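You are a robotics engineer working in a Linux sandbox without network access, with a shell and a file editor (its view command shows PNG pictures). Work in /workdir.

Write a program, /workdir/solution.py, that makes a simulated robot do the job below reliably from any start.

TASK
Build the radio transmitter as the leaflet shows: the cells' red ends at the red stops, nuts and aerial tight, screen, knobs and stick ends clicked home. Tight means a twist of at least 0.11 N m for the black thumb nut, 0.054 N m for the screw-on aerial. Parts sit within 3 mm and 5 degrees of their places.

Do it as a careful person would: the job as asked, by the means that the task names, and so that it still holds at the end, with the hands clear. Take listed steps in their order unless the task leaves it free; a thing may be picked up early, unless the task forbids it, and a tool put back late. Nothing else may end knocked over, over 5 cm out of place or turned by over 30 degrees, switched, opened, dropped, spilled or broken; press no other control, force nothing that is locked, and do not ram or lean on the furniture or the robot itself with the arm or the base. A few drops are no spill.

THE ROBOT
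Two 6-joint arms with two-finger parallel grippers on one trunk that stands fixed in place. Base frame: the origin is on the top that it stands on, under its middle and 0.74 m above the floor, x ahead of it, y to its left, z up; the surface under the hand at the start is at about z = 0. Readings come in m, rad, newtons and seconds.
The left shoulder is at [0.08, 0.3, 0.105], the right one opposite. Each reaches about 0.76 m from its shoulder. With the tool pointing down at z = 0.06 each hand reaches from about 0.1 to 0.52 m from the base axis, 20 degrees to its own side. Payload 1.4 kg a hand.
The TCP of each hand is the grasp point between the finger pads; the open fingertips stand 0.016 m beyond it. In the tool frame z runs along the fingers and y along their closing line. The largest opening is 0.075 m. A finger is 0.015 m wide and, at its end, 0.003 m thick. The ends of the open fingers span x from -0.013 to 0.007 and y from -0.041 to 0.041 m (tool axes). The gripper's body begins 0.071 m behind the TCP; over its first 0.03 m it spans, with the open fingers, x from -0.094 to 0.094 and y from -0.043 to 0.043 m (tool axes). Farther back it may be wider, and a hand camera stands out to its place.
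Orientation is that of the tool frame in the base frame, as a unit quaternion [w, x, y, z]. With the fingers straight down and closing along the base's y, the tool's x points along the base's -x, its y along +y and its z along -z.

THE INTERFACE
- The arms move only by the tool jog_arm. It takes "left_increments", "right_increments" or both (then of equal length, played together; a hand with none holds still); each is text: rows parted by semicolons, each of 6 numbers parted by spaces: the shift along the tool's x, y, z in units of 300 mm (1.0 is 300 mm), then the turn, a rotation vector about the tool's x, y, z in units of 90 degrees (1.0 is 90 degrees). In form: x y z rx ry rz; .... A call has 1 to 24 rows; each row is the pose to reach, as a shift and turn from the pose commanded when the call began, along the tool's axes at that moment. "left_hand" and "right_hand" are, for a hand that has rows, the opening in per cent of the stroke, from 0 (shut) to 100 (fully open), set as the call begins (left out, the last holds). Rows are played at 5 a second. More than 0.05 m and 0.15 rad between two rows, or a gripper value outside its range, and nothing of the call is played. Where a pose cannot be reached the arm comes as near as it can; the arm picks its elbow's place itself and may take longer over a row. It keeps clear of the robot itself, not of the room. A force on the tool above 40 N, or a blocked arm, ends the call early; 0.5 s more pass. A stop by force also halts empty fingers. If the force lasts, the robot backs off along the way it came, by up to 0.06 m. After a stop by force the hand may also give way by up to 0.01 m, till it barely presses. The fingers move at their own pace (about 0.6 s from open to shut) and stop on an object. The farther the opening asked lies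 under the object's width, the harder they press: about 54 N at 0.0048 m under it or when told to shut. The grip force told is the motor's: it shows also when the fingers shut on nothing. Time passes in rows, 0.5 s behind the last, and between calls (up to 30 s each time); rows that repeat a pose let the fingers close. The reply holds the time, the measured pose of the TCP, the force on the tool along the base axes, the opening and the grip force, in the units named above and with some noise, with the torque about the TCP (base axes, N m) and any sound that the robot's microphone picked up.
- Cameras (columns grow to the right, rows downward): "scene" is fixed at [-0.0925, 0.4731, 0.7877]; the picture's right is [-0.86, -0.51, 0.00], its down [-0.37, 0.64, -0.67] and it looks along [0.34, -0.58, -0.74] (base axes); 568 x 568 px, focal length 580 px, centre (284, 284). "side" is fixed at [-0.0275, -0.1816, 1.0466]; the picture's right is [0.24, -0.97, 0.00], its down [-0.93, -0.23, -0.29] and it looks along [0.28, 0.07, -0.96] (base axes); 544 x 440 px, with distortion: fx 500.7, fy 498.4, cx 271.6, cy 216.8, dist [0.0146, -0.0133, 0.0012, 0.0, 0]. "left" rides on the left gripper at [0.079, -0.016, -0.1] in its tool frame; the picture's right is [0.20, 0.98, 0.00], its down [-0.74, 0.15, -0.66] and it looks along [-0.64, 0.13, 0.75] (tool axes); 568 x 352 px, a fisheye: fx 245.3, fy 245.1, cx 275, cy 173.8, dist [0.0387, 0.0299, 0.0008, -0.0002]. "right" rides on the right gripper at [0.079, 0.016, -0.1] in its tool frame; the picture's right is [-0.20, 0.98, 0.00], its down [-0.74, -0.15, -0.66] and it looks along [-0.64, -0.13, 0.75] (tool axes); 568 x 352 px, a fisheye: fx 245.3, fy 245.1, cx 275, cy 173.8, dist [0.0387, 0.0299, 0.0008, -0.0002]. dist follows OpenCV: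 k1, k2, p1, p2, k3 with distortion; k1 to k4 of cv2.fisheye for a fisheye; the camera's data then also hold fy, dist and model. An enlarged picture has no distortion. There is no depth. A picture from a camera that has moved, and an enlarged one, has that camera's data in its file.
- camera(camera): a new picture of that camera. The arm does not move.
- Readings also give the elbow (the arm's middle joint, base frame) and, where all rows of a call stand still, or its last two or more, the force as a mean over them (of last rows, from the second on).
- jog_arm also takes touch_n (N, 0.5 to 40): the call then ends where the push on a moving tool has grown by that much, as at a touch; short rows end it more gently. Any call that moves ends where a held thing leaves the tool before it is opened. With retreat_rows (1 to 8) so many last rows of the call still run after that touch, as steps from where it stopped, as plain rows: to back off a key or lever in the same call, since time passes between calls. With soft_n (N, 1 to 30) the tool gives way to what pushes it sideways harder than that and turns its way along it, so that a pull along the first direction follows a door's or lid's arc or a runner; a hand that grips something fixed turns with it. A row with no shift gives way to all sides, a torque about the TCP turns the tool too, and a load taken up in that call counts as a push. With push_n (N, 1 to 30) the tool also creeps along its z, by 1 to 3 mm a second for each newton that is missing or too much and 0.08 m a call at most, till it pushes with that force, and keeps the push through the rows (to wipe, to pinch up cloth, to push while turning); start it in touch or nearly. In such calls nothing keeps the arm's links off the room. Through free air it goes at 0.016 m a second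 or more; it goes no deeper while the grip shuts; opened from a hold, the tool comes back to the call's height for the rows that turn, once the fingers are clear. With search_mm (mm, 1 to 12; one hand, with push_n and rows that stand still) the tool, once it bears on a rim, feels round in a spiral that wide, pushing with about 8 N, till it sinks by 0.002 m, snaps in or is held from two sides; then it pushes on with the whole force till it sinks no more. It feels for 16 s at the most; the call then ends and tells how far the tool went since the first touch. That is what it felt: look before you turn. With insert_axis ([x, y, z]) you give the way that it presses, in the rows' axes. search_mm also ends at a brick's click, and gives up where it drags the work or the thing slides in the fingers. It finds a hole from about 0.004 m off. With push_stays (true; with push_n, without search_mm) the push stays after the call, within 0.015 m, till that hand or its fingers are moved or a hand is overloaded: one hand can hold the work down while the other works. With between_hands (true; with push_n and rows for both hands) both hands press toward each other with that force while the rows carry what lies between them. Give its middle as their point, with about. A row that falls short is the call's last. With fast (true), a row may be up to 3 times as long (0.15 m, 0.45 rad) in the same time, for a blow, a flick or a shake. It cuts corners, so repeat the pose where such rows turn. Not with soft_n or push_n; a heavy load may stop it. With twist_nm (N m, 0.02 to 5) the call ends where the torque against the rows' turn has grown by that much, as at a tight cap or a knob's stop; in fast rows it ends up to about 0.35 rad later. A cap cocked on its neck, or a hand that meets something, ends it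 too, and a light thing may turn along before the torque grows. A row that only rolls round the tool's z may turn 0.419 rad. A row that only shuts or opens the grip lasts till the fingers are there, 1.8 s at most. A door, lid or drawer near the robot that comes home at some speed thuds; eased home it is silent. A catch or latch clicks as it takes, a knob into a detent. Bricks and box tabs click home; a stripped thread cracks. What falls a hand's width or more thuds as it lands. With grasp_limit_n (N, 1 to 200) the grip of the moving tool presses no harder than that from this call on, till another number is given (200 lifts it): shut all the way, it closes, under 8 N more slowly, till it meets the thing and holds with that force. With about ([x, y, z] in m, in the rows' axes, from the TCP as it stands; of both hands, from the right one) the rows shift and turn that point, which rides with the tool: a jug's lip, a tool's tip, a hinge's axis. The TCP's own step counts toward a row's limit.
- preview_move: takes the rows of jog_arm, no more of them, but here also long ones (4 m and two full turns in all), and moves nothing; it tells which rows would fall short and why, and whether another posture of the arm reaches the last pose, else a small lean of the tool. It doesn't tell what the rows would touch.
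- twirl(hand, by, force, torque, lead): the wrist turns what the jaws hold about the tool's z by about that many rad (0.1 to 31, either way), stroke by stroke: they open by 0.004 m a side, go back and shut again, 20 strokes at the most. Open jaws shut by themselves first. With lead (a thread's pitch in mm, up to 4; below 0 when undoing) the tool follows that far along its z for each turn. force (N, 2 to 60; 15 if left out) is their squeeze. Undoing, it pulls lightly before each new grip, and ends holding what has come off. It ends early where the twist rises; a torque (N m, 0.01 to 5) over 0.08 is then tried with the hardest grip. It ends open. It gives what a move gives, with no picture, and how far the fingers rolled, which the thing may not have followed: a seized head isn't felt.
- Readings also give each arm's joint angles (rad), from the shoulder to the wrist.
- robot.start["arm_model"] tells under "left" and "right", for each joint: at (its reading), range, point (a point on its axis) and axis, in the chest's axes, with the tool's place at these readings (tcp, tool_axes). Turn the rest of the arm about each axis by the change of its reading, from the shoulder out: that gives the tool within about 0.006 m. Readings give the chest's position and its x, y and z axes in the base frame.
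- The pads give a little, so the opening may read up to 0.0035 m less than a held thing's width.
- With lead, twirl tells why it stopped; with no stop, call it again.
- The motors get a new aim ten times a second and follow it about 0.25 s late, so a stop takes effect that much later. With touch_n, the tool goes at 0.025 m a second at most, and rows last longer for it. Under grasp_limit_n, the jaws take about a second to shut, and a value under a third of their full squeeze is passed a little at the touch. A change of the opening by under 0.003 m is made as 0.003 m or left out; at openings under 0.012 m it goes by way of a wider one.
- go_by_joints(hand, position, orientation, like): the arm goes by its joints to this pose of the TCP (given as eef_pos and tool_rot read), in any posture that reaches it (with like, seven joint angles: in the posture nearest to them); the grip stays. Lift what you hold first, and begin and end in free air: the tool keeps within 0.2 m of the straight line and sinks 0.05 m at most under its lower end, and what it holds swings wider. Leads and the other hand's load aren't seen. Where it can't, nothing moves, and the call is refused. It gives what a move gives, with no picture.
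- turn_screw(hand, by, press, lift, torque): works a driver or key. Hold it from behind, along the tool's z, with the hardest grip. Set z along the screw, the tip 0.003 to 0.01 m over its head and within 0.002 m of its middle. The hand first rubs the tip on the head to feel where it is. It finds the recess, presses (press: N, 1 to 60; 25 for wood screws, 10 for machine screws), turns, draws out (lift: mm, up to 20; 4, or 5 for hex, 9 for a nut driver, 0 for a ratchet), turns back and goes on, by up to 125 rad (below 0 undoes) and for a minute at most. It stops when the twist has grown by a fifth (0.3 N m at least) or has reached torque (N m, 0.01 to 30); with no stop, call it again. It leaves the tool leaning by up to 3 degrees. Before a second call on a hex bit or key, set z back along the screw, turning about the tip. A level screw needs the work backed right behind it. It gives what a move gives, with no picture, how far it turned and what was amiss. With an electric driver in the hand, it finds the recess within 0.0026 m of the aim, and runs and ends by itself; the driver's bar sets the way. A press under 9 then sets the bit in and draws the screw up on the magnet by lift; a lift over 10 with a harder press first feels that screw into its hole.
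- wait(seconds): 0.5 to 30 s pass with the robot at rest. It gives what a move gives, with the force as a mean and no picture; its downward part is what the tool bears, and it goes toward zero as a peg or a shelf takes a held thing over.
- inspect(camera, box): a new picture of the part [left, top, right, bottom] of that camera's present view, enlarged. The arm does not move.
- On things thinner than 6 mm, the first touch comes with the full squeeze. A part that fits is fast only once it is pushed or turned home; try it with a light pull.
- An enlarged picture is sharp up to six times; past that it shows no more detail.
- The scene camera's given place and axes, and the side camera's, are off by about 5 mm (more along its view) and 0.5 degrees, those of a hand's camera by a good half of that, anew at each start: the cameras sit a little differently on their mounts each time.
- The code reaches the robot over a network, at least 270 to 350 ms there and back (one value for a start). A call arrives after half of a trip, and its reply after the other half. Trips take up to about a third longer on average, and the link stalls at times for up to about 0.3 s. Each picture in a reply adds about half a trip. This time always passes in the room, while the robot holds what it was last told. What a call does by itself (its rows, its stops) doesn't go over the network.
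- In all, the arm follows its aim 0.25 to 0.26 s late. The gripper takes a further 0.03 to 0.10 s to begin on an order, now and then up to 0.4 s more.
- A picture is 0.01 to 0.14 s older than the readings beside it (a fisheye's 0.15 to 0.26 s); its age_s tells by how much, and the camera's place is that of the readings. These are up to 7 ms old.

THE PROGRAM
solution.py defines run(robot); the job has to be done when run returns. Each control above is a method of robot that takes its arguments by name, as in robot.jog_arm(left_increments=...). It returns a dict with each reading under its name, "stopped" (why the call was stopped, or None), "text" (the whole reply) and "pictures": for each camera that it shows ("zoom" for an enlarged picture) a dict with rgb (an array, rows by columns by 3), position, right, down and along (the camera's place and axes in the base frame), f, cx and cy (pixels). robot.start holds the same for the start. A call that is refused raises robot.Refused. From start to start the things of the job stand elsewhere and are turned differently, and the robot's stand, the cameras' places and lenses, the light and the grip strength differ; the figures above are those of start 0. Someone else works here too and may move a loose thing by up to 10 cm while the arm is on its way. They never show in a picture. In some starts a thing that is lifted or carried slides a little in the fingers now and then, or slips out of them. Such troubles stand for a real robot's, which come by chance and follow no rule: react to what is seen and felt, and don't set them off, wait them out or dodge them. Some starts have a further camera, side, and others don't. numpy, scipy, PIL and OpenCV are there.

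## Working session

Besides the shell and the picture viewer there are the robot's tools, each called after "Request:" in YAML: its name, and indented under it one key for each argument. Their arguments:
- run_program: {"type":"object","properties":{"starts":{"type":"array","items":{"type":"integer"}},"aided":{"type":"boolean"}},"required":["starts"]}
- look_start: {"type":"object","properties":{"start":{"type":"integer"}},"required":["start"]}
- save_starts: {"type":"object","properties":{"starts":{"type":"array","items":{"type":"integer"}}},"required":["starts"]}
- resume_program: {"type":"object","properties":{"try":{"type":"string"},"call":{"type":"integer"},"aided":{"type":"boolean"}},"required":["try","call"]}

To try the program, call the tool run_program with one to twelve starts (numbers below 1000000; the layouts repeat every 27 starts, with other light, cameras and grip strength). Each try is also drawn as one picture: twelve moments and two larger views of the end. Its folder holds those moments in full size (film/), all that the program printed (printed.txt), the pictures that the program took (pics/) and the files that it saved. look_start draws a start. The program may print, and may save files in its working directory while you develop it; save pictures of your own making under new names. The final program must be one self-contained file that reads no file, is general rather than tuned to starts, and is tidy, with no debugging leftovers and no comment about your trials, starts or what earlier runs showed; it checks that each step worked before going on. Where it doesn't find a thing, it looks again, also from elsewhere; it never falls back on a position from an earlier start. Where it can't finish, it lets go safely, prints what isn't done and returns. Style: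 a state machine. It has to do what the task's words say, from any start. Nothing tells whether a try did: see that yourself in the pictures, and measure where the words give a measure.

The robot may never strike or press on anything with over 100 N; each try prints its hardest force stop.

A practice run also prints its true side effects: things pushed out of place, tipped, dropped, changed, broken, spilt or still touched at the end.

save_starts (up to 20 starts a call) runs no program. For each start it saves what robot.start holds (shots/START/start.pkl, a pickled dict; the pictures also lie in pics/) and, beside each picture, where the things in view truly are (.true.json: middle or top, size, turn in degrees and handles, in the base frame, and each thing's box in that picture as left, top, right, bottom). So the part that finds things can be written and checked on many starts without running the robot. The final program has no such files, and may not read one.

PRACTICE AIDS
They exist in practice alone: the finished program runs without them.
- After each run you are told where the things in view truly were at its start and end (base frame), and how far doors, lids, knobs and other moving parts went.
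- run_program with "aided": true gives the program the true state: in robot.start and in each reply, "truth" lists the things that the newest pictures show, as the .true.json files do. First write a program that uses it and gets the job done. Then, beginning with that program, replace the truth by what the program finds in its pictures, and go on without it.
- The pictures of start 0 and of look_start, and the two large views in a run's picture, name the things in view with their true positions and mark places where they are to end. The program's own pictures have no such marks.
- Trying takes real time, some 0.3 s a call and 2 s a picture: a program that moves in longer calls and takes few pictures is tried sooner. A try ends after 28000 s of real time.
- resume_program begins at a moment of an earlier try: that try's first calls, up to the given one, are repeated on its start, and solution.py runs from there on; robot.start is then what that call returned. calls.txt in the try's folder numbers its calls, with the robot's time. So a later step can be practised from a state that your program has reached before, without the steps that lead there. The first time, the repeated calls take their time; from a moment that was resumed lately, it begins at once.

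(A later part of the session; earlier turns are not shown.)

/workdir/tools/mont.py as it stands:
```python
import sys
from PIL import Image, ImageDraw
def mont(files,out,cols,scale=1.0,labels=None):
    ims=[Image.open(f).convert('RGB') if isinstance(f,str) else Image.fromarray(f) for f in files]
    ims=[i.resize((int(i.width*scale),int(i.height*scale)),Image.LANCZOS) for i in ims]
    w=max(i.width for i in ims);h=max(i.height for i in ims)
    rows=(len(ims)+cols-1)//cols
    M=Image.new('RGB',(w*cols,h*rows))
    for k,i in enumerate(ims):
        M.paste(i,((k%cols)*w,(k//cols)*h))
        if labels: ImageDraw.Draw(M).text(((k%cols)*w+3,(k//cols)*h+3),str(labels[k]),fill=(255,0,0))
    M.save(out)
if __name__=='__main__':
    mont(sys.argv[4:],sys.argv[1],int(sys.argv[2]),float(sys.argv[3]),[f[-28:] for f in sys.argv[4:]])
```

```bash
cd /workdir; ls -R runs/003_start1; head -c 2500 runs/003_start1/printed.txt; cat runs/003_start1/calls.txt; cd runs/003_start1; python3 ../../tools/mont.py ../../view/a.png 2 1.5 leaf1.png leaf2.png leaf3.png leaf4.png;  python3 ../../tools/mont.py ../../view/b.png 3 1 back.png face.png board.png parts.png parts2.png leaf.png
```

```text
runs/003_start1:
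back.png
board.png
calls.txt
face.png
film
film.png
leaf.png
leaf1.png
leaf2.png
leaf3.png
leaf4.png
parts.png
parts2.png
pics
printed.txt
solution.py

runs/003_start1/film:
00_0s.png
01_0s.png
02_0s.png
03_5s.png
04_5s.png
05_5s.png
06_5s.png
07_5s.png
08_5s.png
09_6s.png
10_6s.png
11_6s.png

runs/003_start1/pics:
000_left.json
000_left.png
000_right.json
000_right.png
000_scene.json
000_scene.png
000_side.json
000_side.png
001_zoom.json
001_zoom.png
002_zoom.json
002_zoom.png
003_zoom.json
003_zoom.png
004_zoom.json
004_zoom.png
005_zoom.json
005_zoom.png
006_zoom.json
006_zoom.png
007_zoom.json
007_zoom.png
008_zoom.json
008_zoom.png
009_zoom.json
009_zoom.png
011_zoom.json
011_zoom.png
['Refused', 'start']
leaf {'position': array([-0.191 , -0.028 ,  1.3583]), 'right': array([ 0.0828, -0.9966,  0.    ]), 'down': array([-0.9494, -0.0789, -0.3039]), 'along': array([ 0.3029,  0.0252, -0.9527]), 'f': 1704.6, 'cx': 314.6, 'cy': 620.4, 'age_s': 0.04, 'rgb': (568, 568, 3)}
2.18 times; it has an f, cx and cy of its own dict_keys(['stopped', 'text', '2.18 times; it has an f, cx and cy of its own', 'truth', 'pictures'])
[{'name': 'transmitter back shell', 'centre': [0.291, 0.053, 0.026], 'size': [0.17, 0.14, 0.052], 'yaw': -90.0, 'tilt': 0, 'foot_top_z': [0.0, 0.052]}, {'name': 'transmitter face shell', 'centre': [0.416, 0.235, 0.019], 'size': [0.17, 0.14, 0.038], 'yaw': 3.0, 'tilt': 0, 'foot_top_z': [0.0, 0.038]}, {'name': 'main board', 'centre': [0.131, 0.159, 0.019], 'size': [0.134, 0.026, 0.038], 'yaw': 18.0, 'tilt': 0, 'foot_top_z': [0.0, 0.038]}, {'name': 'radio module', 'centre': [0.489, -0.257, 0.023], 'size': [0.034, 0.022, 0.045], 'yaw': -103.0, 'tilt': 0, 'foot_top_z': [0.0, 0.045]}, {'name': 'red stick gimbal', 'centre': [0.473, 0.081, 0.025], 'size': [0.042, 0.042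, 0.05], 'yaw': 80.0, 'tilt': 0, 'foot_top_z': [0.0, 0.05]}, {'name': 'toggle unit', 'centre': [0.161, 0.013, 0.026], 'size': [0.016, 0.016, 0.052], 'yaw': -42.0, 'tilt': 0, 'foot_top_z': [0.0, 0.052]}, {'name': 'green round cell', 'centre': [0.145, -0.141, 0.012], 'size': [0.065, 0.018, 0.018], 'yaw': -11.0, 'tilt': 5, 'foot_top_z': [0.0, 0.024]}, {'name': 'blue stick gimbal', 'centre': [0.28, 0.305, 0.025], 'size': [0.042, 0.042, 0.05], 'yaw': 121.0, 'tilt': 0, 'foot_top_z': [0.0, 0.05]}, {'name': 'toggle unit', 'centre': [0.437, -0.019, 0.026], 'size': [0.016, 0.016, 0.052], 'yaw': -22.0, 'tilt': 0, 'foot_top_z': [0.0, 0.052]}, {'name': 'green round cell', 'centre': [0.294, -0.129, 0.009], 'size': [0.065, 0.018, 0.018], 'yaw': 110.0, 'tilt': 0, 'foot_top_z': [0.0, 0.018]}, {'name': 'display screen', 'centre': [0.37, -0.114, 0.01], 'size': [0.056, 0.024, 0.02], 'yaw': 134.0, 'tilt': 0, 'foot_top_z': [0.0, 0.021]}, {'name': 'black thumb nut', 'centre': [0.426, -0.177, 0.009], 'size': [0.022, 0.022, 0.018], 'yaw': -102.0, 'tilt': 0, 'foot_top_z': [0.0, 0.018]}, {'name': 'silver stick end', 'centre': [0.119, -0.233, 0.007], 'size': [0.014, 0.014, 0.021], 'yaw': -80.0, 'tilt': 90, 'foot_top_z': [0.0, 0.014]}, {'name': 'yellow knob', 'centre': [0.485, -0.11, 0.008], 'size': [0.018, 0.018, 0.015], 'yaw': -98.0, 'tilt': 0, 'foot_top_z': [0.0, 0.015]}, {'name': 'black thumb nut', 'c1 0.2 s inspect
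2 0.8 s inspect
3 1.4 s inspect
4 2.0 s inspect
5 2.6 s inspect
6 3.3 s inspect
7 3.9 s inspect
8 4.6 s inspect
9 5.2 s inspect
10 5.9 s inspect
```

View /workdir/view/a.png

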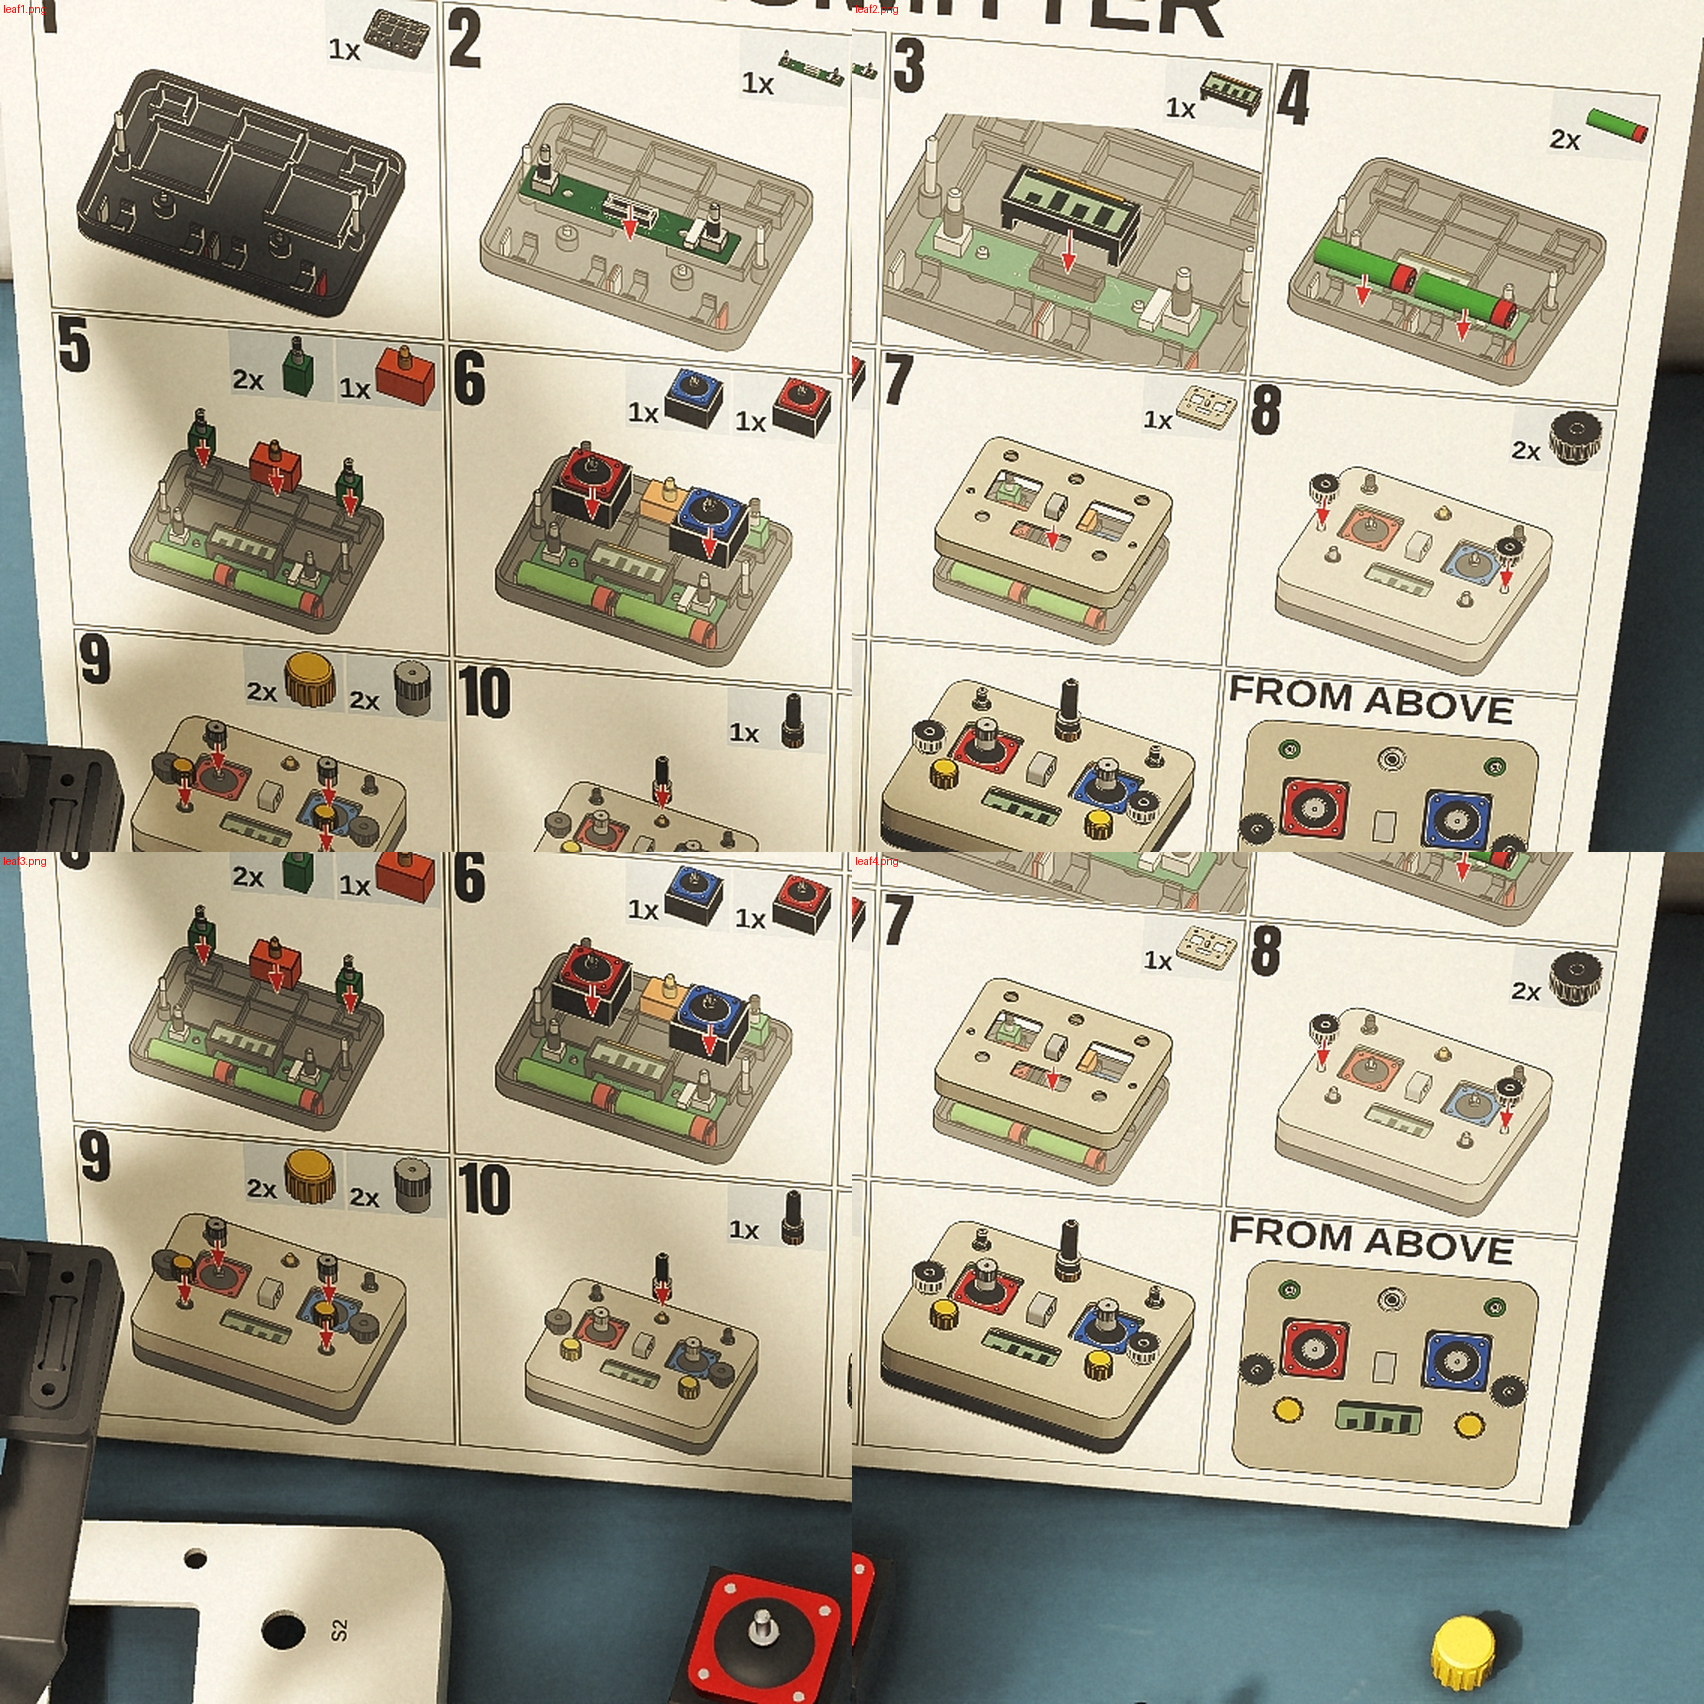

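View /workdir/view/b.png

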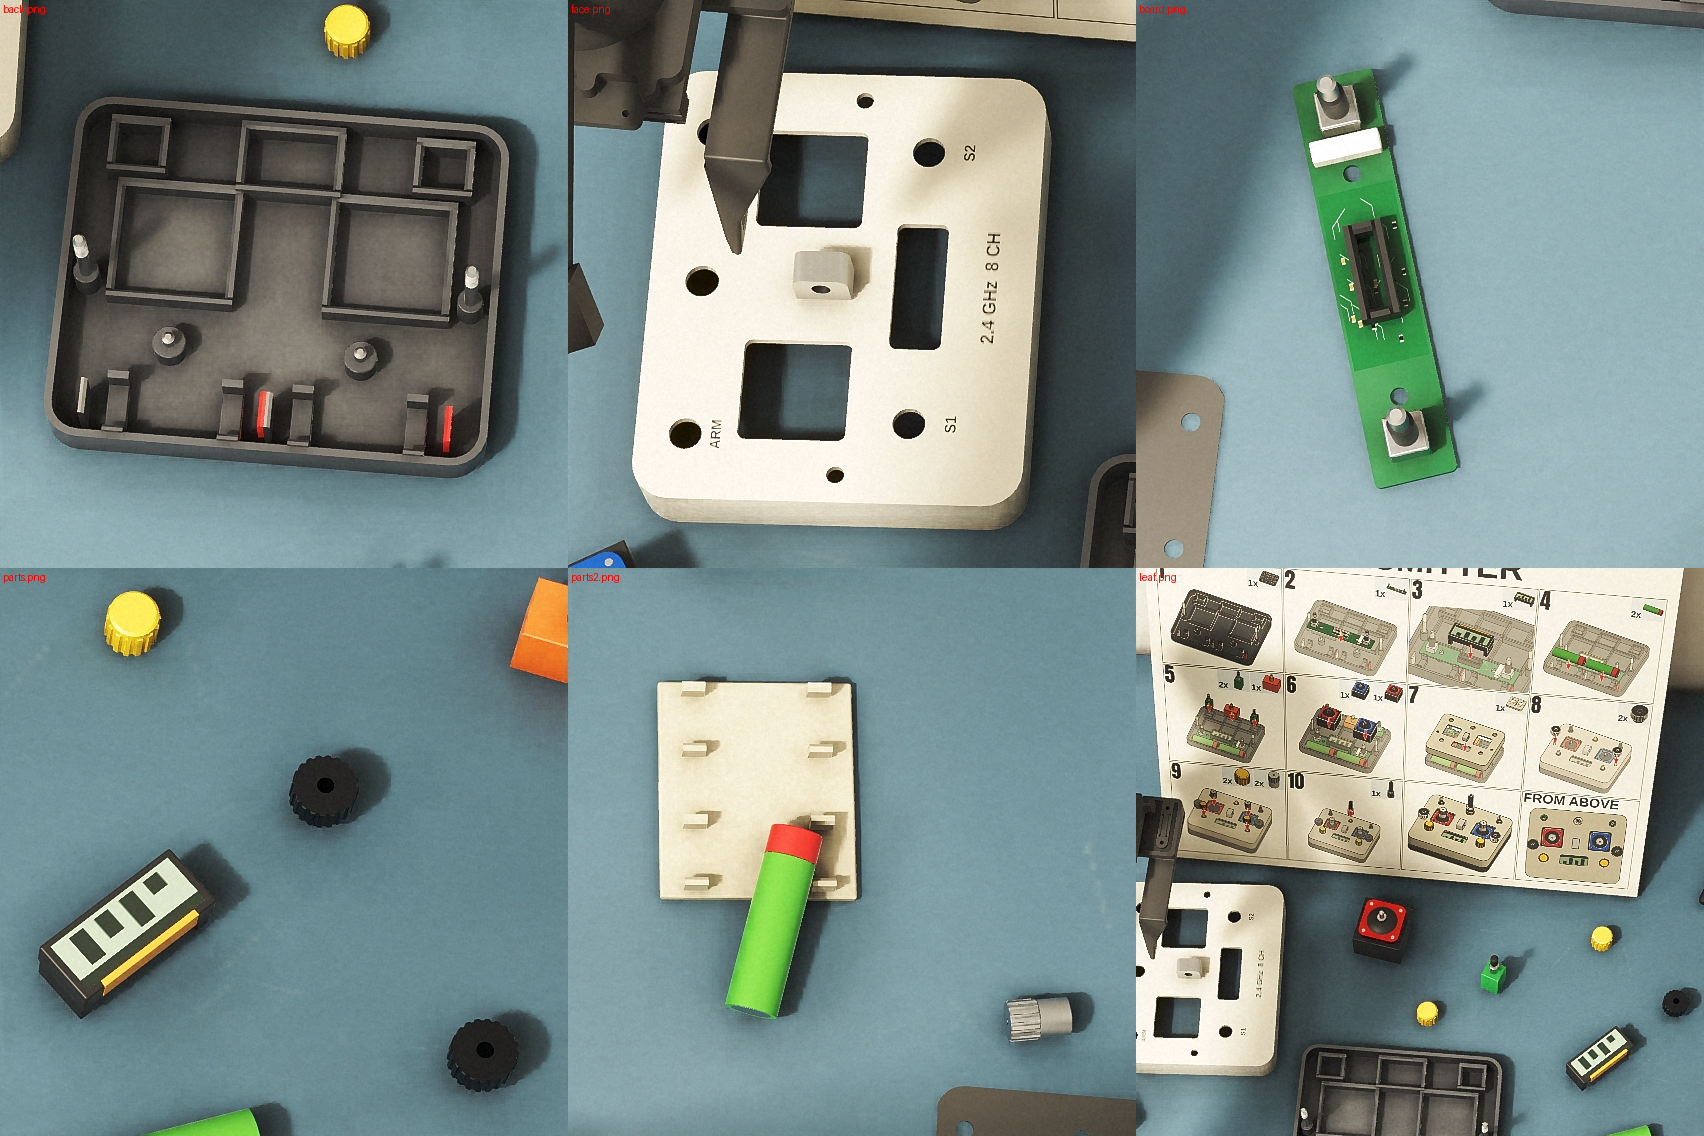

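View /workdir/runs/003_start1/film.png

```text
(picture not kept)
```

```bash
cd /workdir; python3 - <<'E'
import json,glob,pickle,numpy as np, collections
import cv2
D=collections.defaultdict(list)
W=np.full((3*330*2,6*330//2*2,3),255,np.uint8)
ims=[]
for s in range(27):
    T=json.load(open(f'shots/{s}/pics/000_scene.true.json'))['things']
    st=pickle.load(open(f'shots/{s}/start.pkl','rb'))
    p=st['pictures']
    b=T[0]
    print(s,len(T),b['centre'],b['yaw'],'scene',p['scene']['position'],p['scene']['f'],p['scene']['rgb'].shape,p['scene'].get('model'),'side' in p and (p['side']['position'],p['side']['f'],p['side']['rgb'].shape,p['side'].get('model')),p['left']['f'],p['left']['rgb'].shape,p['left'].get('model'),p['right']['f'],p['right'].get('model'))
    for t in T: D[t['name']].append(t['centre']+t['size']+[t['tilt']])
    im=np.full((260,400,3),255,np.uint8)
    f=lambda x,y:(int(200-y*300),int(230-x*300))
    for yy in(.3,-.3):
        cv2.circle(im,f(.06,yy),10,(0,0,0),1);cv2.circle(im,f(.06,yy),150,(200,200,200),1)
    for t in T:
        sz=t['size'];a=np.radians(t['yaw']);R=np.array([[np.cos(a),-np.sin(a)],[np.sin(a),np.cos(a)]])
        c=[f(*(np.array(t['centre'][:2])+R@np.array([i*sz[0]/2,j*sz[1]/2]))) for i,j in((1,1),(1,-1),(-1,-1),(-1,1))]
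        col={'transmitter back shell':(0,0,0),'transmitter face shell':(150,150,150),'main board':(0,100,0),'radio module':(0,128,255),'red stick gimbal':(0,0,255),'blue stick gimbal':(255,0,0),'yellow knob':(0,200,200),'green round cell':(0,255,0)}.get(t['name'],(100,0,100))
        cv2.polylines(im,[np.array(c)],True,col,1)
    cv2.putText(im,str(s),(5,20),0,.6,(0,0,0))
    ims.append(im)
ims+= [np.zeros_like(im)]
cv2.imwrite('view/a.png',np.vstack([np.hstack(ims[i*4:i*4+4]) for i in range(7)]))
np.set_printoptions(suppress=True,precision=3)
for k,v in D.items():
    v=np.array(v);print(k,len(v),v.min(0),v.max(0))
E
```

```text
0 16 [0.172, 0.077, 0.026] -153.0 scene [-0.0925  0.4731  0.7877] 579.9 (568, 568, 3) None (array([-0.0275, -0.1816,  1.0466]), 500.7, (440, 544, 3), 'radial') 245.3 (352, 568, 3) fisheye 245.3 fisheye
1 16 [0.291, 0.053, 0.026] -90.0 scene [-0.191  -0.028   1.3583] 780.3 (568, 568, 3) None (array([ 0.5097, -0.0995,  1.0284]), 437.8, (440, 544, 3), 'radial') 245.3 (352, 568, 3) fisheye 245.3 fisheye
2 16 [0.24, -0.08, 0.026] 14.0 scene [-0.0354  0.4702  0.8788] 647.2 (568, 568, 3) None (array([-0.1937, -0.0276,  1.3752]), 595.9, (440, 544, 3), 'radial') 245.3 (352, 568, 3) fisheye 245.3 fisheye
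3 16 [0.194, 0.084, 0.026] -106.0 scene [0.5428 0.6223 0.9192] 485.6 (568, 568, 3) None (array([0.0425, 0.0541, 1.1524]), 419.9, (440, 544, 3), 'radial') 245.3 (352, 568, 3) fisheye 245.3 fisheye
4 16 [0.169, 0.12, 0.026] 156.0 scene [-0.2133 -0.3778  0.9648] 548.0 (568, 568, 3) None (array([-0.0723,  0.0215,  1.487 ]), 595.9, (440, 544, 3), 'radial') 245.3 (352, 568, 3) fisheye 245.3 fisheye
5 16 [0.291, 0.153, 0.026] -90.0 scene [-0.1149 -0.3227  0.9529] 544.1 (568, 568, 3) None (array([0.5778, 0.1772, 1.4332]), 595.9, (440, 544, 3), 'radial') 245.3 (352, 568, 3) fisheye 245.3 fisheye
6 16 [0.291, -0.047, 0.026] -90.0 scene [-0.0019  0.4542  0.9261] 655.7 (568, 568, 3) None (array([ 0.3356, -0.3592,  1.457 ]), 593.4, (440, 544, 3), 'radial') 245.3 (352, 568, 3) fisheye 245.3 fisheye
7 16 [0.262, 0.046, 0.026] 5.0 scene [ 0.0462 -0.0019  1.0913] 563.7 (568, 568, 3) None (array([-0.2694,  0.5958,  0.7819]), 513.0, (440, 544, 3), 'radial') 245.3 (352, 568, 3) fisheye 245.3 fisheye
8 16 [0.233, 0.154, 0.026] 44.0 scene [-0.4026  1.3361  1.1354] 780.3 (568, 568, 3) None (array([0.3855, 0.0854, 1.4629]), 595.9, (440, 544, 3), 'radial') 245.3 (352, 568, 3) fisheye 245.3 fisheye
9 16 [0.382, 0.091, 0.026] -16.0 scene [0.2293 0.9095 0.6462] 538.9 (568, 568, 3) None (array([0.1012, 0.2302, 1.0914]), 482.2, (440, 544, 3), 'radial') 245.3 (352, 568, 3) fisheye 245.3 fisheye
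10 16 [0.291, 0.053, 0.026] -90.0 scene [0.0967 0.0726 1.0943] 572.5 (568, 568, 3) None (array([0.556 , 0.4532, 0.9232]), 460.6, (440, 544, 3), 'radial') 245.3 (352, 568, 3) fisheye 245.3 fisheye
11 16 [0.291, -0.047, 0.026] -90.0 scene [-0.3094  0.5532  1.2063] 745.4 (568, 568, 3) None (array([0.5568, 0.2019, 1.0486]), 370.7, (440, 544, 3), 'radial') 245.3 (352, 568, 3) fisheye 245.3 fisheye
12 16 [0.177, 0.076, 0.026] -6.0 scene [-0.0023  0.0941  1.0622] 658.5 (568, 568, 3) None (array([0.5883, 0.5191, 0.8429]), 434.7, (440, 544, 3), 'radial') 245.3 (352, 568, 3) fisheye 245.3 fisheye
13 16 [0.202, -0.159, 0.026] -160.0 scene [-0.1902 -0.6436  0.9341] 560.6 (568, 568, 3) None (array([-0.4179,  0.4995,  0.4792]), 409.6, (440, 544, 3), 'radial') 245.3 (352, 568, 3) fisheye 245.3 fisheye
14 16 [0.171, 0.134, 0.026] -14.0 scene [0.3241 0.9941 0.6691] 557.6 (568, 568, 3) None (array([-0.1254, -0.0133,  1.0803]), 441.0, (440, 544, 3), 'radial') 245.3 (352, 568, 3) fisheye 245.3 fisheye
15 16 [0.187, 0.13, 0.026] 24.0 scene [ 0.5859 -0.3213  0.9181] 552.9 (568, 568, 3) None (array([-0.4437,  1.0078,  1.4987]), 595.9, (440, 544, 3), 'radial') 245.3 (352, 568, 3) fisheye 245.3 fisheye
16 16 [0.291, 0.103, 0.026] -90.0 scene [-0.1999 -0.3524  0.9187] 618.5 (568, 568, 3) None (array([-0.0832,  0.1162,  1.4685]), 595.9, (440, 544, 3), 'radial') 245.3 (352, 568, 3) fisheye 245.3 fisheye
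17 16 [0.343, -0.238, 0.026] -164.0 scene [-0.1809 -0.7033  0.9854] 533.2 (568, 568, 3) None (array([ 0.0562, -0.1696,  1.1786]), 398.4, (440, 544, 3), 'radial') 245.3 (352, 568, 3) fisheye 245.3 fisheye
18 16 [0.185, -0.029, 0.026] 132.0 scene [-0.3612  0.5818  1.1919] 710.1 (568, 568, 3) None (array([0.1504, 0.1254, 1.129 ]), 374.4, (440, 544, 3), 'radial') 245.3 (352, 568, 3) fisheye 245.3 fisheye
19 16 [0.337, 0.176, 0.026] -175.0 scene [0.1157 0.9051 0.7214] 566.6 (568, 568, 3) None (array([-0.1428,  0.2821,  1.4049]), 595.9, (440, 544, 3), 'radial') 245.3 (352, 568, 3) fisheye 245.3 fisheye
20 16 [0.369, -0.134, 0.026] -24.0 scene [-0.0852  0.3018  0.9312] 623.2 (568, 568, 3) None (array([ 0.4617, -0.1402,  1.0902]), 483.3, (440, 544, 3), 'radial') 245.3 (352, 568, 3) fisheye 245.3 fisheye
21 16 [0.291, 0.153, 0.026] -90.0 scene [ 0.0458 -0.2007  1.037 ] 577.3 (568, 568, 3) None (array([-0.0583,  0.9581,  0.4717]), 497.6, (440, 544, 3), 'radial') 245.3 (352, 568, 3) fisheye 245.3 fisheye
22 16 [0.308, 0.159, 0.026] 20.0 scene [-0.2077 -0.2886  0.9398] 595.8 (568, 568, 3) None (array([-0.0073,  0.2881,  1.1031]), 549.0, (440, 544, 3), 'radial') 245.3 (352, 568, 3) fisheye 245.3 fisheye
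23 16 [0.291, -0.147, 0.026] -90.0 scene [0.0921 0.4562 0.9057] 539.6 (568, 568, 3) None (array([ 0.0416, -0.1505,  1.1289]), 484.8, (440, 544, 3), 'radial') 245.3 (352, 568, 3) fisheye 245.3 fisheye
24 16 [0.226, 0.129, 0.026] 164.0 scene [0.3674 1.0167 0.6582] 552.2 (568, 568, 3) None (array([0.0666, 0.1746, 1.1329]), 479.4, (440, 544, 3), 'radial') 245.3 (352, 568, 3) fisheye 245.3 fisheye
25 16 [0.257, -0.135, 0.026] 107.0 scene [-0.2463  0.2954  0.9084] 494.8 (568, 568, 3) None (array([ 0.5631, -0.5147,  1.4042]), 563.2, (440, 544, 3), 'radial') 245.3 (352, 568, 3) fisheye 245.3 fisheye
26 16 [0.209, 0.127, 0.026] 93.0 scene [-0.1657  0.6272  0.8533] 552.2 (568, 568, 3) None (array([-0.2486,  0.0254,  1.382 ]), 595.9, (440, 544, 3), 'radial') 245.3 (352, 568, 3) fisheye 245.3 fisheye
transmitter back shell 27 [ 0.169 -0.238  0.026  0.17   0.14   0.052  0.   ] [0.382 0.176 0.026 0.17  0.14  0.052 0.   ]
transmitter face shell 27 [ 0.274 -0.079  0.019  0.17   0.14   0.038  0.   ] [0.434 0.59  0.019 0.17  0.14  0.038 0.   ]
main board 27 [ 0.1   -0.119  0.019  0.134  0.026  0.038  0.   ] [0.535 0.589 0.019 0.134 0.026 0.038 0.   ]
radio module 27 [ 0.108 -0.585  0.023  0.034  0.022  0.045  0.   ] [0.603 0.086 0.023 0.034 0.022 0.045 0.   ]
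red stick gimbal 27 [ 0.101 -0.088  0.025  0.042  0.042  0.05   0.   ] [0.483 0.593 0.025 0.042 0.042 0.05  0.   ]
toggle unit 54 [ 0.11  -0.579  0.026  0.016  0.016  0.052  0.   ] [0.56  0.25  0.026 0.016 0.016 0.052 0.   ]
green round cell 54 [ 0.035 -0.467  0.009  0.065  0.018  0.018  0.   ] [ 0.332  0.178  0.013  0.065  0.018  0.018 68.   ]
blue stick gimbal 27 [ 0.105 -0.162  0.025  0.042  0.042  0.05   0.   ] [0.448 0.497 0.025 0.042 0.042 0.05  0.   ]
display screen 27 [ 0.279 -0.389  0.01   0.056  0.024  0.02   0.   ] [0.461 0.129 0.01  0.056 0.024 0.02  0.   ]
black thumb nut 54 [ 0.184 -0.637  0.009  0.022  0.022  0.018  0.   ] [ 0.498 -0.026  0.009  0.022  0.022  0.018  0.   ]
silver stick end 54 [ 0.022 -0.754  0.007  0.014  0.014  0.021  0.   ] [ 0.378 -0.035  0.011  0.014  0.014  0.021 90.   ]
yellow knob 27 [ 0.335 -0.318  0.008  0.018  0.018  0.015  0.   ] [0.485 0.141 0.008 0.018 0.018 0.015 0.   ]
```

View /workdir/view/a.png

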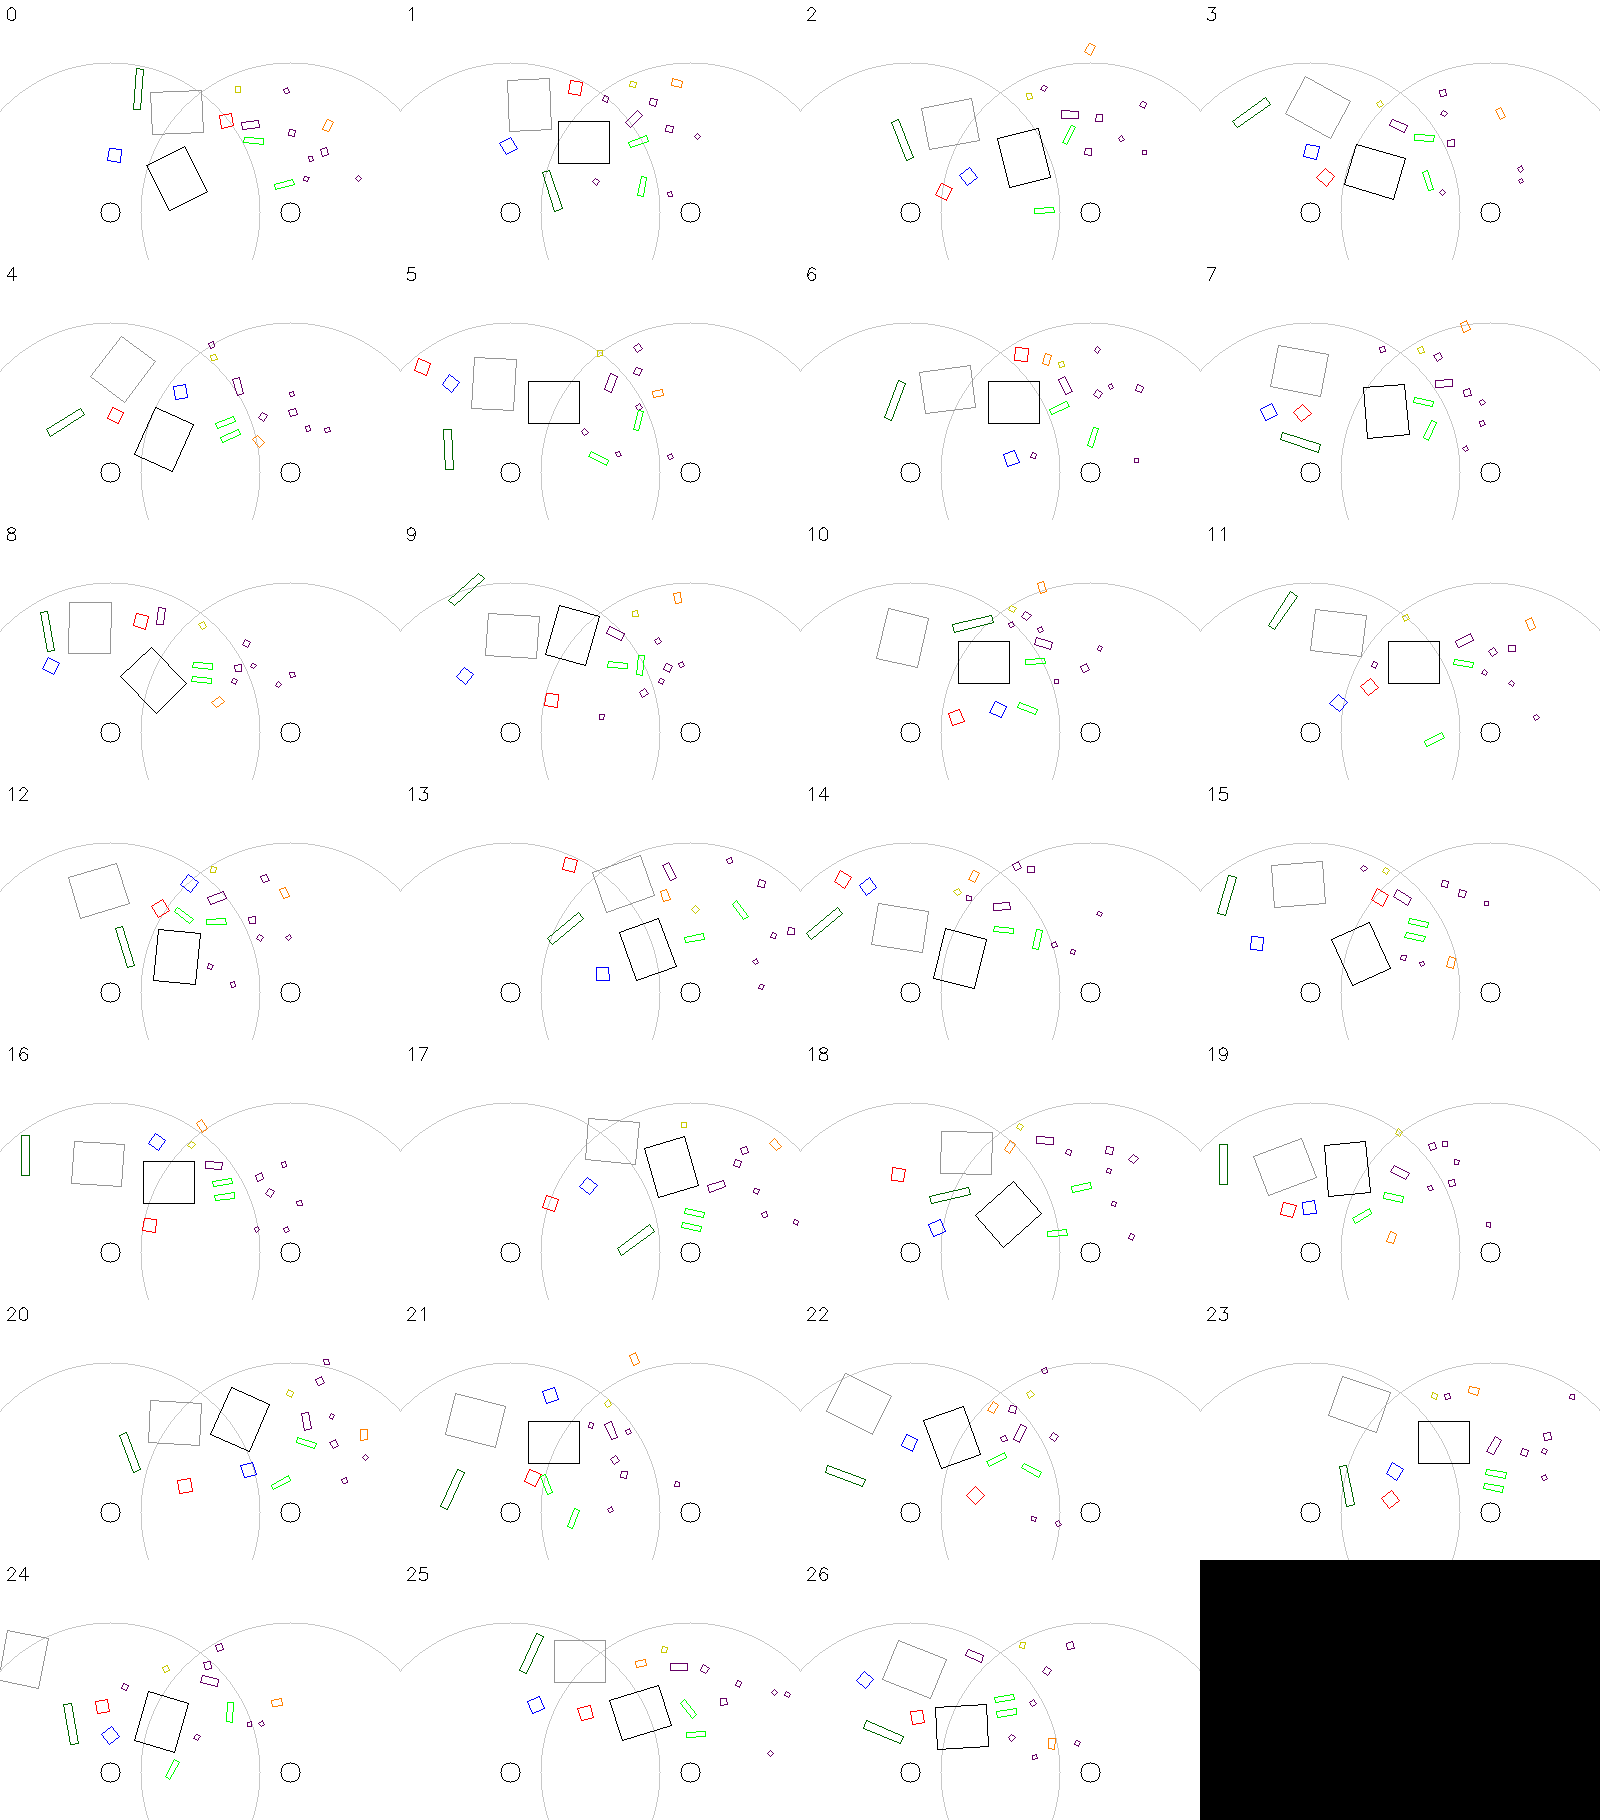

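```bash
cd /workdir; python3 - <<'E'
import json,glob,pickle,numpy as np, collections
np.set_printoptions(suppress=True,precision=3)
for s in range(27):
    T=json.load(open(f'shots/{s}/pics/000_scene.true.json'))['things']
    st=pickle.load(open(f'shots/{s}/start.pkl','rb'))
    am=st['arm_model']
    print(s,am['left']['point'][0],am['right']['point'][0],st['chest position'],st['left_eef_pos'],st['right_eef_pos'])
    for t in T:
        c=np.array(t['centre'][:2]);d=min(np.linalg.norm(c-[.06,.3]),np.linalg.norm(c-[.06,-.3]))
        if d<.15 or d>.5 or t['tilt'] not in (0,90) or (t['tilt']==0 and 'stick end' in t['name']): print('     ',t['name'],t['centre'],t['tilt'],round(d,3))
E
python3 tools/mont.py view/a.png 3 1 shots/{10,11,12,13,14,15,16,17,18}/pics/000_scene.png
python3 tools/mont.py view/b.png 3 1 shots/{19,20,21,22,23,24,25,26}/pics/000_scene.png shots/22/pics/000_side.png
```

```text
0 [0.06, 0.3, -0.0409] [0.06, -0.3, -0.0409] [-0.0, 0.0001, 0.105] [0.3931, 0.2968, 0.1116] [0.398, -0.2972, 0.1258]
      toggle unit [0.17, -0.354, 0.026] 0 0.123
      green round cell [0.152, -0.281, 0.009] 0 0.094
      green round cell [0.298, -0.179, 0.013] 5 0.267
1 [0.06, 0.3, -0.0409] [0.06, -0.3, -0.0409] [-0.0, -0.0001, 0.1049] [0.3957, 0.2964, 0.1171] [0.3968, -0.2971, 0.1219]
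      green round cell [0.145, -0.141, 0.012] 5 0.18
      silver stick end [0.119, -0.233, 0.007] 90 0.089
2 [0.06, 0.3, -0.0409] [0.06, -0.3, -0.0409] [-0.0, -0.0, 0.1052] [0.3983, 0.2964, 0.1163] [0.3969, -0.297, 0.1221]
      radio module [0.603, -0.301, 0.023] 0 0.543
      red stick gimbal [0.128, 0.187, 0.025] 0 0.132
      green round cell [0.317, -0.23, 0.011] 4 0.266
3 [0.06, 0.3, -0.0409] [0.06, -0.3, -0.0409] [0.0, -0.0001, 0.1049] [0.3944, 0.2966, 0.1164] [0.3966, -0.2967, 0.1216]
      red stick gimbal [0.176, 0.248, 0.025] 0 0.127
      green round cell [0.164, -0.094, 0.012] 5 0.231
      silver stick end [0.163, -0.403, 0.007] 90 0.146
4 [0.06, 0.3, -0.0409] [0.06, -0.3, -0.0409] [0.0001, 0.0001, 0.105] [0.3957, 0.2968, 0.1165] [0.3991, -0.2963, 0.1216]
      radio module [0.163, -0.194, 0.023] 0 0.148
      green round cell [0.18, -0.103, 0.013] 5 0.231
      green round cell [0.225, -0.084, 0.013] 5 0.272
5 [0.06, 0.3, -0.0409] [0.06, -0.3, -0.0409] [-0.0, -0.0002, 0.105] [0.3969, 0.2965, 0.1166] [0.3966, -0.2969, 0.1218]
      green round cell [0.232, -0.128, 0.009] 13 0.243
      silver stick end [0.111, -0.235, 0.007] 90 0.083
6 [0.06, 0.3, -0.0409] [0.06, -0.3, -0.0409] [0.0001, -0.0001, 0.1051] [0.3961, 0.2968, 0.1165] [0.3962, -0.2965, 0.1221]
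      green round cell [0.176, -0.31, 0.009] 0 0.116
      green round cell [0.273, -0.197, 0.013] 5 0.237
7 [0.06, 0.3, -0.0409] [0.06, -0.3, -0.0409] [0.0, -0.0, 0.1051] [0.3971, 0.2966, 0.1164] [0.3967, -0.2967, 0.1219]
      main board [0.159, 0.332, 0.019] 0 0.104
      green round cell [0.199, -0.099, 0.011] 68 0.244
      green round cell [0.294, -0.079, 0.013] 20 0.322
      silver stick end [0.138, -0.219, 0.007] 90 0.112
8 [0.06, 0.3, -0.0409] [0.06, -0.3, -0.0409] [0.0001, 0.0001, 0.105] [0.3974, 0.2971, 0.1167] [0.3967, -0.2968, 0.1222]
      green round cell [0.233, -0.006, 0.013] 5 0.341
      green round cell [0.281, -0.009, 0.013] 5 0.365
9 [0.06, 0.3, -0.0409] [0.06, -0.3, -0.0409] [0.0001, -0.0, 0.1049] [0.3963, 0.2968, 0.1169] [0.3979, -0.2969, 0.1216]
      green round cell [0.282, -0.059, 0.013] 5 0.328
10 [0.06, 0.3, -0.0409] [0.06, -0.3, -0.0409] [-0.0001, -0.0, 0.105] [0.3958, 0.2963, 0.1172] [0.3972, -0.2963, 0.1222]
      radio module [0.541, -0.14, 0.023] 0 0.507
      green round cell [0.295, -0.118, 0.013] 5 0.297
11 [0.06, 0.3, -0.0409] [0.06, -0.3, -0.0409] [-0.0, 0.0001, 0.1051] [0.3955, 0.2962, 0.1283] [0.3991, -0.2976, 0.127]
      blue stick gimbal [0.157, 0.204, 0.025] 0 0.136
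      green round cell [0.289, -0.211, 0.013] 5 0.246
12 [0.06, 0.3, -0.0409] [0.06, -0.3, -0.0409] [-0.0002, 0.0001, 0.1049] [0.3956, 0.2964, 0.1171] [0.3967, -0.2965, 0.1219]
      green round cell [0.294, -0.054, 0.011] 4 0.34
13 [0.06, 0.3, -0.0409] [0.06, -0.3, -0.0409] [0.0, -0.0001, 0.105] [0.3966, 0.297, 0.1168] [0.3965, -0.2967, 0.122]
      green round cell [0.239, -0.315, 0.013] 38 0.18
14 [0.06, 0.3, -0.0409] [0.06, -0.3, -0.0409] [0.0002, -0.0002, 0.1049] [0.3969, 0.2969, 0.1179] [0.3968, -0.2968, 0.123]
      green round cell [0.266, -0.012, 0.013] 5 0.354
      silver stick end [0.193, -0.243, 0.007] 90 0.145
15 [0.06, 0.3, -0.0409] [0.06, -0.3, -0.0409] [0.0001, -0.0, 0.105] [0.397, 0.2966, 0.1229] [0.3964, -0.2963, 0.1222]
      green round cell [0.243, -0.05, 0.013] 5 0.31
      green round cell [0.29, -0.061, 0.013] 5 0.332
16 [0.06, 0.3, -0.0409] [0.06, -0.3, -0.0409] [-0.0001, 0.0001, 0.1049] [0.3956, 0.2968, 0.1172] [0.3974, -0.2966, 0.122]
      radio module [0.48, -0.006, 0.023] 0 0.513
      green round cell [0.244, -0.083, 0.013] 5 0.285
      green round cell [0.292, -0.075, 0.013] 5 0.323
      silver stick end [0.136, -0.19, 0.007] 90 0.134
      silver stick end [0.135, -0.289, 0.007] 90 0.076
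17 [0.06, 0.3, -0.0409] [0.06, -0.3, -0.0409] [-0.0001, 0.0, 0.105] [0.3968, 0.297, 0.1169] [0.397, -0.2971, 0.1218]
      green round cell [0.144, -0.305, 0.013] 5 0.084
      green round cell [0.191, -0.315, 0.013] 5 0.132
18 [0.06, 0.3, -0.0409] [0.06, -0.3, -0.0409] [0.0, -0.0002, 0.1049] [0.3967, 0.2965, 0.1192] [0.3967, -0.2968, 0.1245]
      green round cell [0.123, -0.191, 0.009] 0 0.126
      blue stick gimbal [0.14, 0.21, 0.025] 0 0.12
      toggle unit [0.11, -0.438, 0.026] 0 0.147
      silver stick end [0.22, -0.38, 0.011] 0 0.179
19 [0.06, 0.3, -0.0409] [0.06, -0.3, -0.0409] [0.0001, 0.0, 0.105] [0.396, 0.2967, 0.1171] [0.3978, -0.2969, 0.1218]
      blue stick gimbal [0.207, 0.303, 0.025] 0 0.147
      green round cell [0.18, 0.126, 0.013] 5 0.211
      silver stick end [0.151, -0.295, 0.007] 90 0.091
20 [0.06, 0.3, -0.0409] [0.06, -0.3, -0.0409] [-0.0, 0.0002, 0.1049] [0.3964, 0.2967, 0.1169] [0.189, -0.627, 0.1213]
      toggle unit [0.56, -0.422, 0.026] 0 0.515
      green round cell [0.158, -0.27, 0.009] 0 0.102
      green round cell [0.291, -0.354, 0.013] 4 0.237
21 [0.06, 0.3, -0.0409] [0.06, -0.3, -0.0409] [0.0001, 0.0, 0.1051] [0.3968, 0.2966, 0.1166] [0.3964, -0.2964, 0.122]
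      radio module [0.57, -0.115, 0.023] 0 0.543
      red stick gimbal [0.173, 0.224, 0.025] 0 0.136
      toggle unit [0.153, -0.257, 0.026] 0 0.102
      green round cell [0.151, 0.178, 0.009] 38 0.152
22 [0.06, 0.3, -0.0409] [0.06, -0.3, -0.0409] [0.0, -0.0001, 0.1051] [0.398, 0.2961, 0.1169] [0.3968, -0.2968, 0.1217]
      green round cell [0.199, -0.105, 0.013] 5 0.239
      silver stick end [0.022, -0.194, 0.007] 90 0.113
23 [0.06, 0.3, -0.0409] [0.06, -0.3, -0.0409] [0.0001, -0.0001, 0.1051] [0.3961, 0.2966, 0.1169] [0.1884, -0.6277, 0.1211]
      green round cell [0.141, -0.311, 0.013] 5 0.082
      green round cell [0.188, -0.32, 0.013] 5 0.13
24 [0.06, 0.3, -0.0409] [0.06, -0.3, -0.0409] [-0.0002, 0.0001, 0.1049] [0.3947, 0.2969, 0.1175] [0.3968, -0.2969, 0.122]
      blue stick gimbal [0.182, 0.298, 0.025] 0 0.122
25 [0.06, 0.3, -0.0409] [0.06, -0.3, -0.0409] [0.0001, -0.0001, 0.105] [0.3964, 0.2963, 0.1162] [0.3979, -0.2968, 0.1215]
      green round cell [0.185, -0.32, 0.013] 5 0.127
      green round cell [0.27, -0.295, 0.011] 4 0.21
26 [0.06, 0.3, -0.0409] [0.06, -0.3, -0.0409] [0.0001, 0.0002, 0.1051] [0.3979, 0.2968, 0.1046] [0.3925, -0.2968, 0.1239]
      green round cell [0.257, -0.023, 0.013] 5 0.34
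      green round cell [0.304, -0.015, 0.013] 5 0.375
      silver stick end [0.155, -0.258, 0.011] 0 0.104
```

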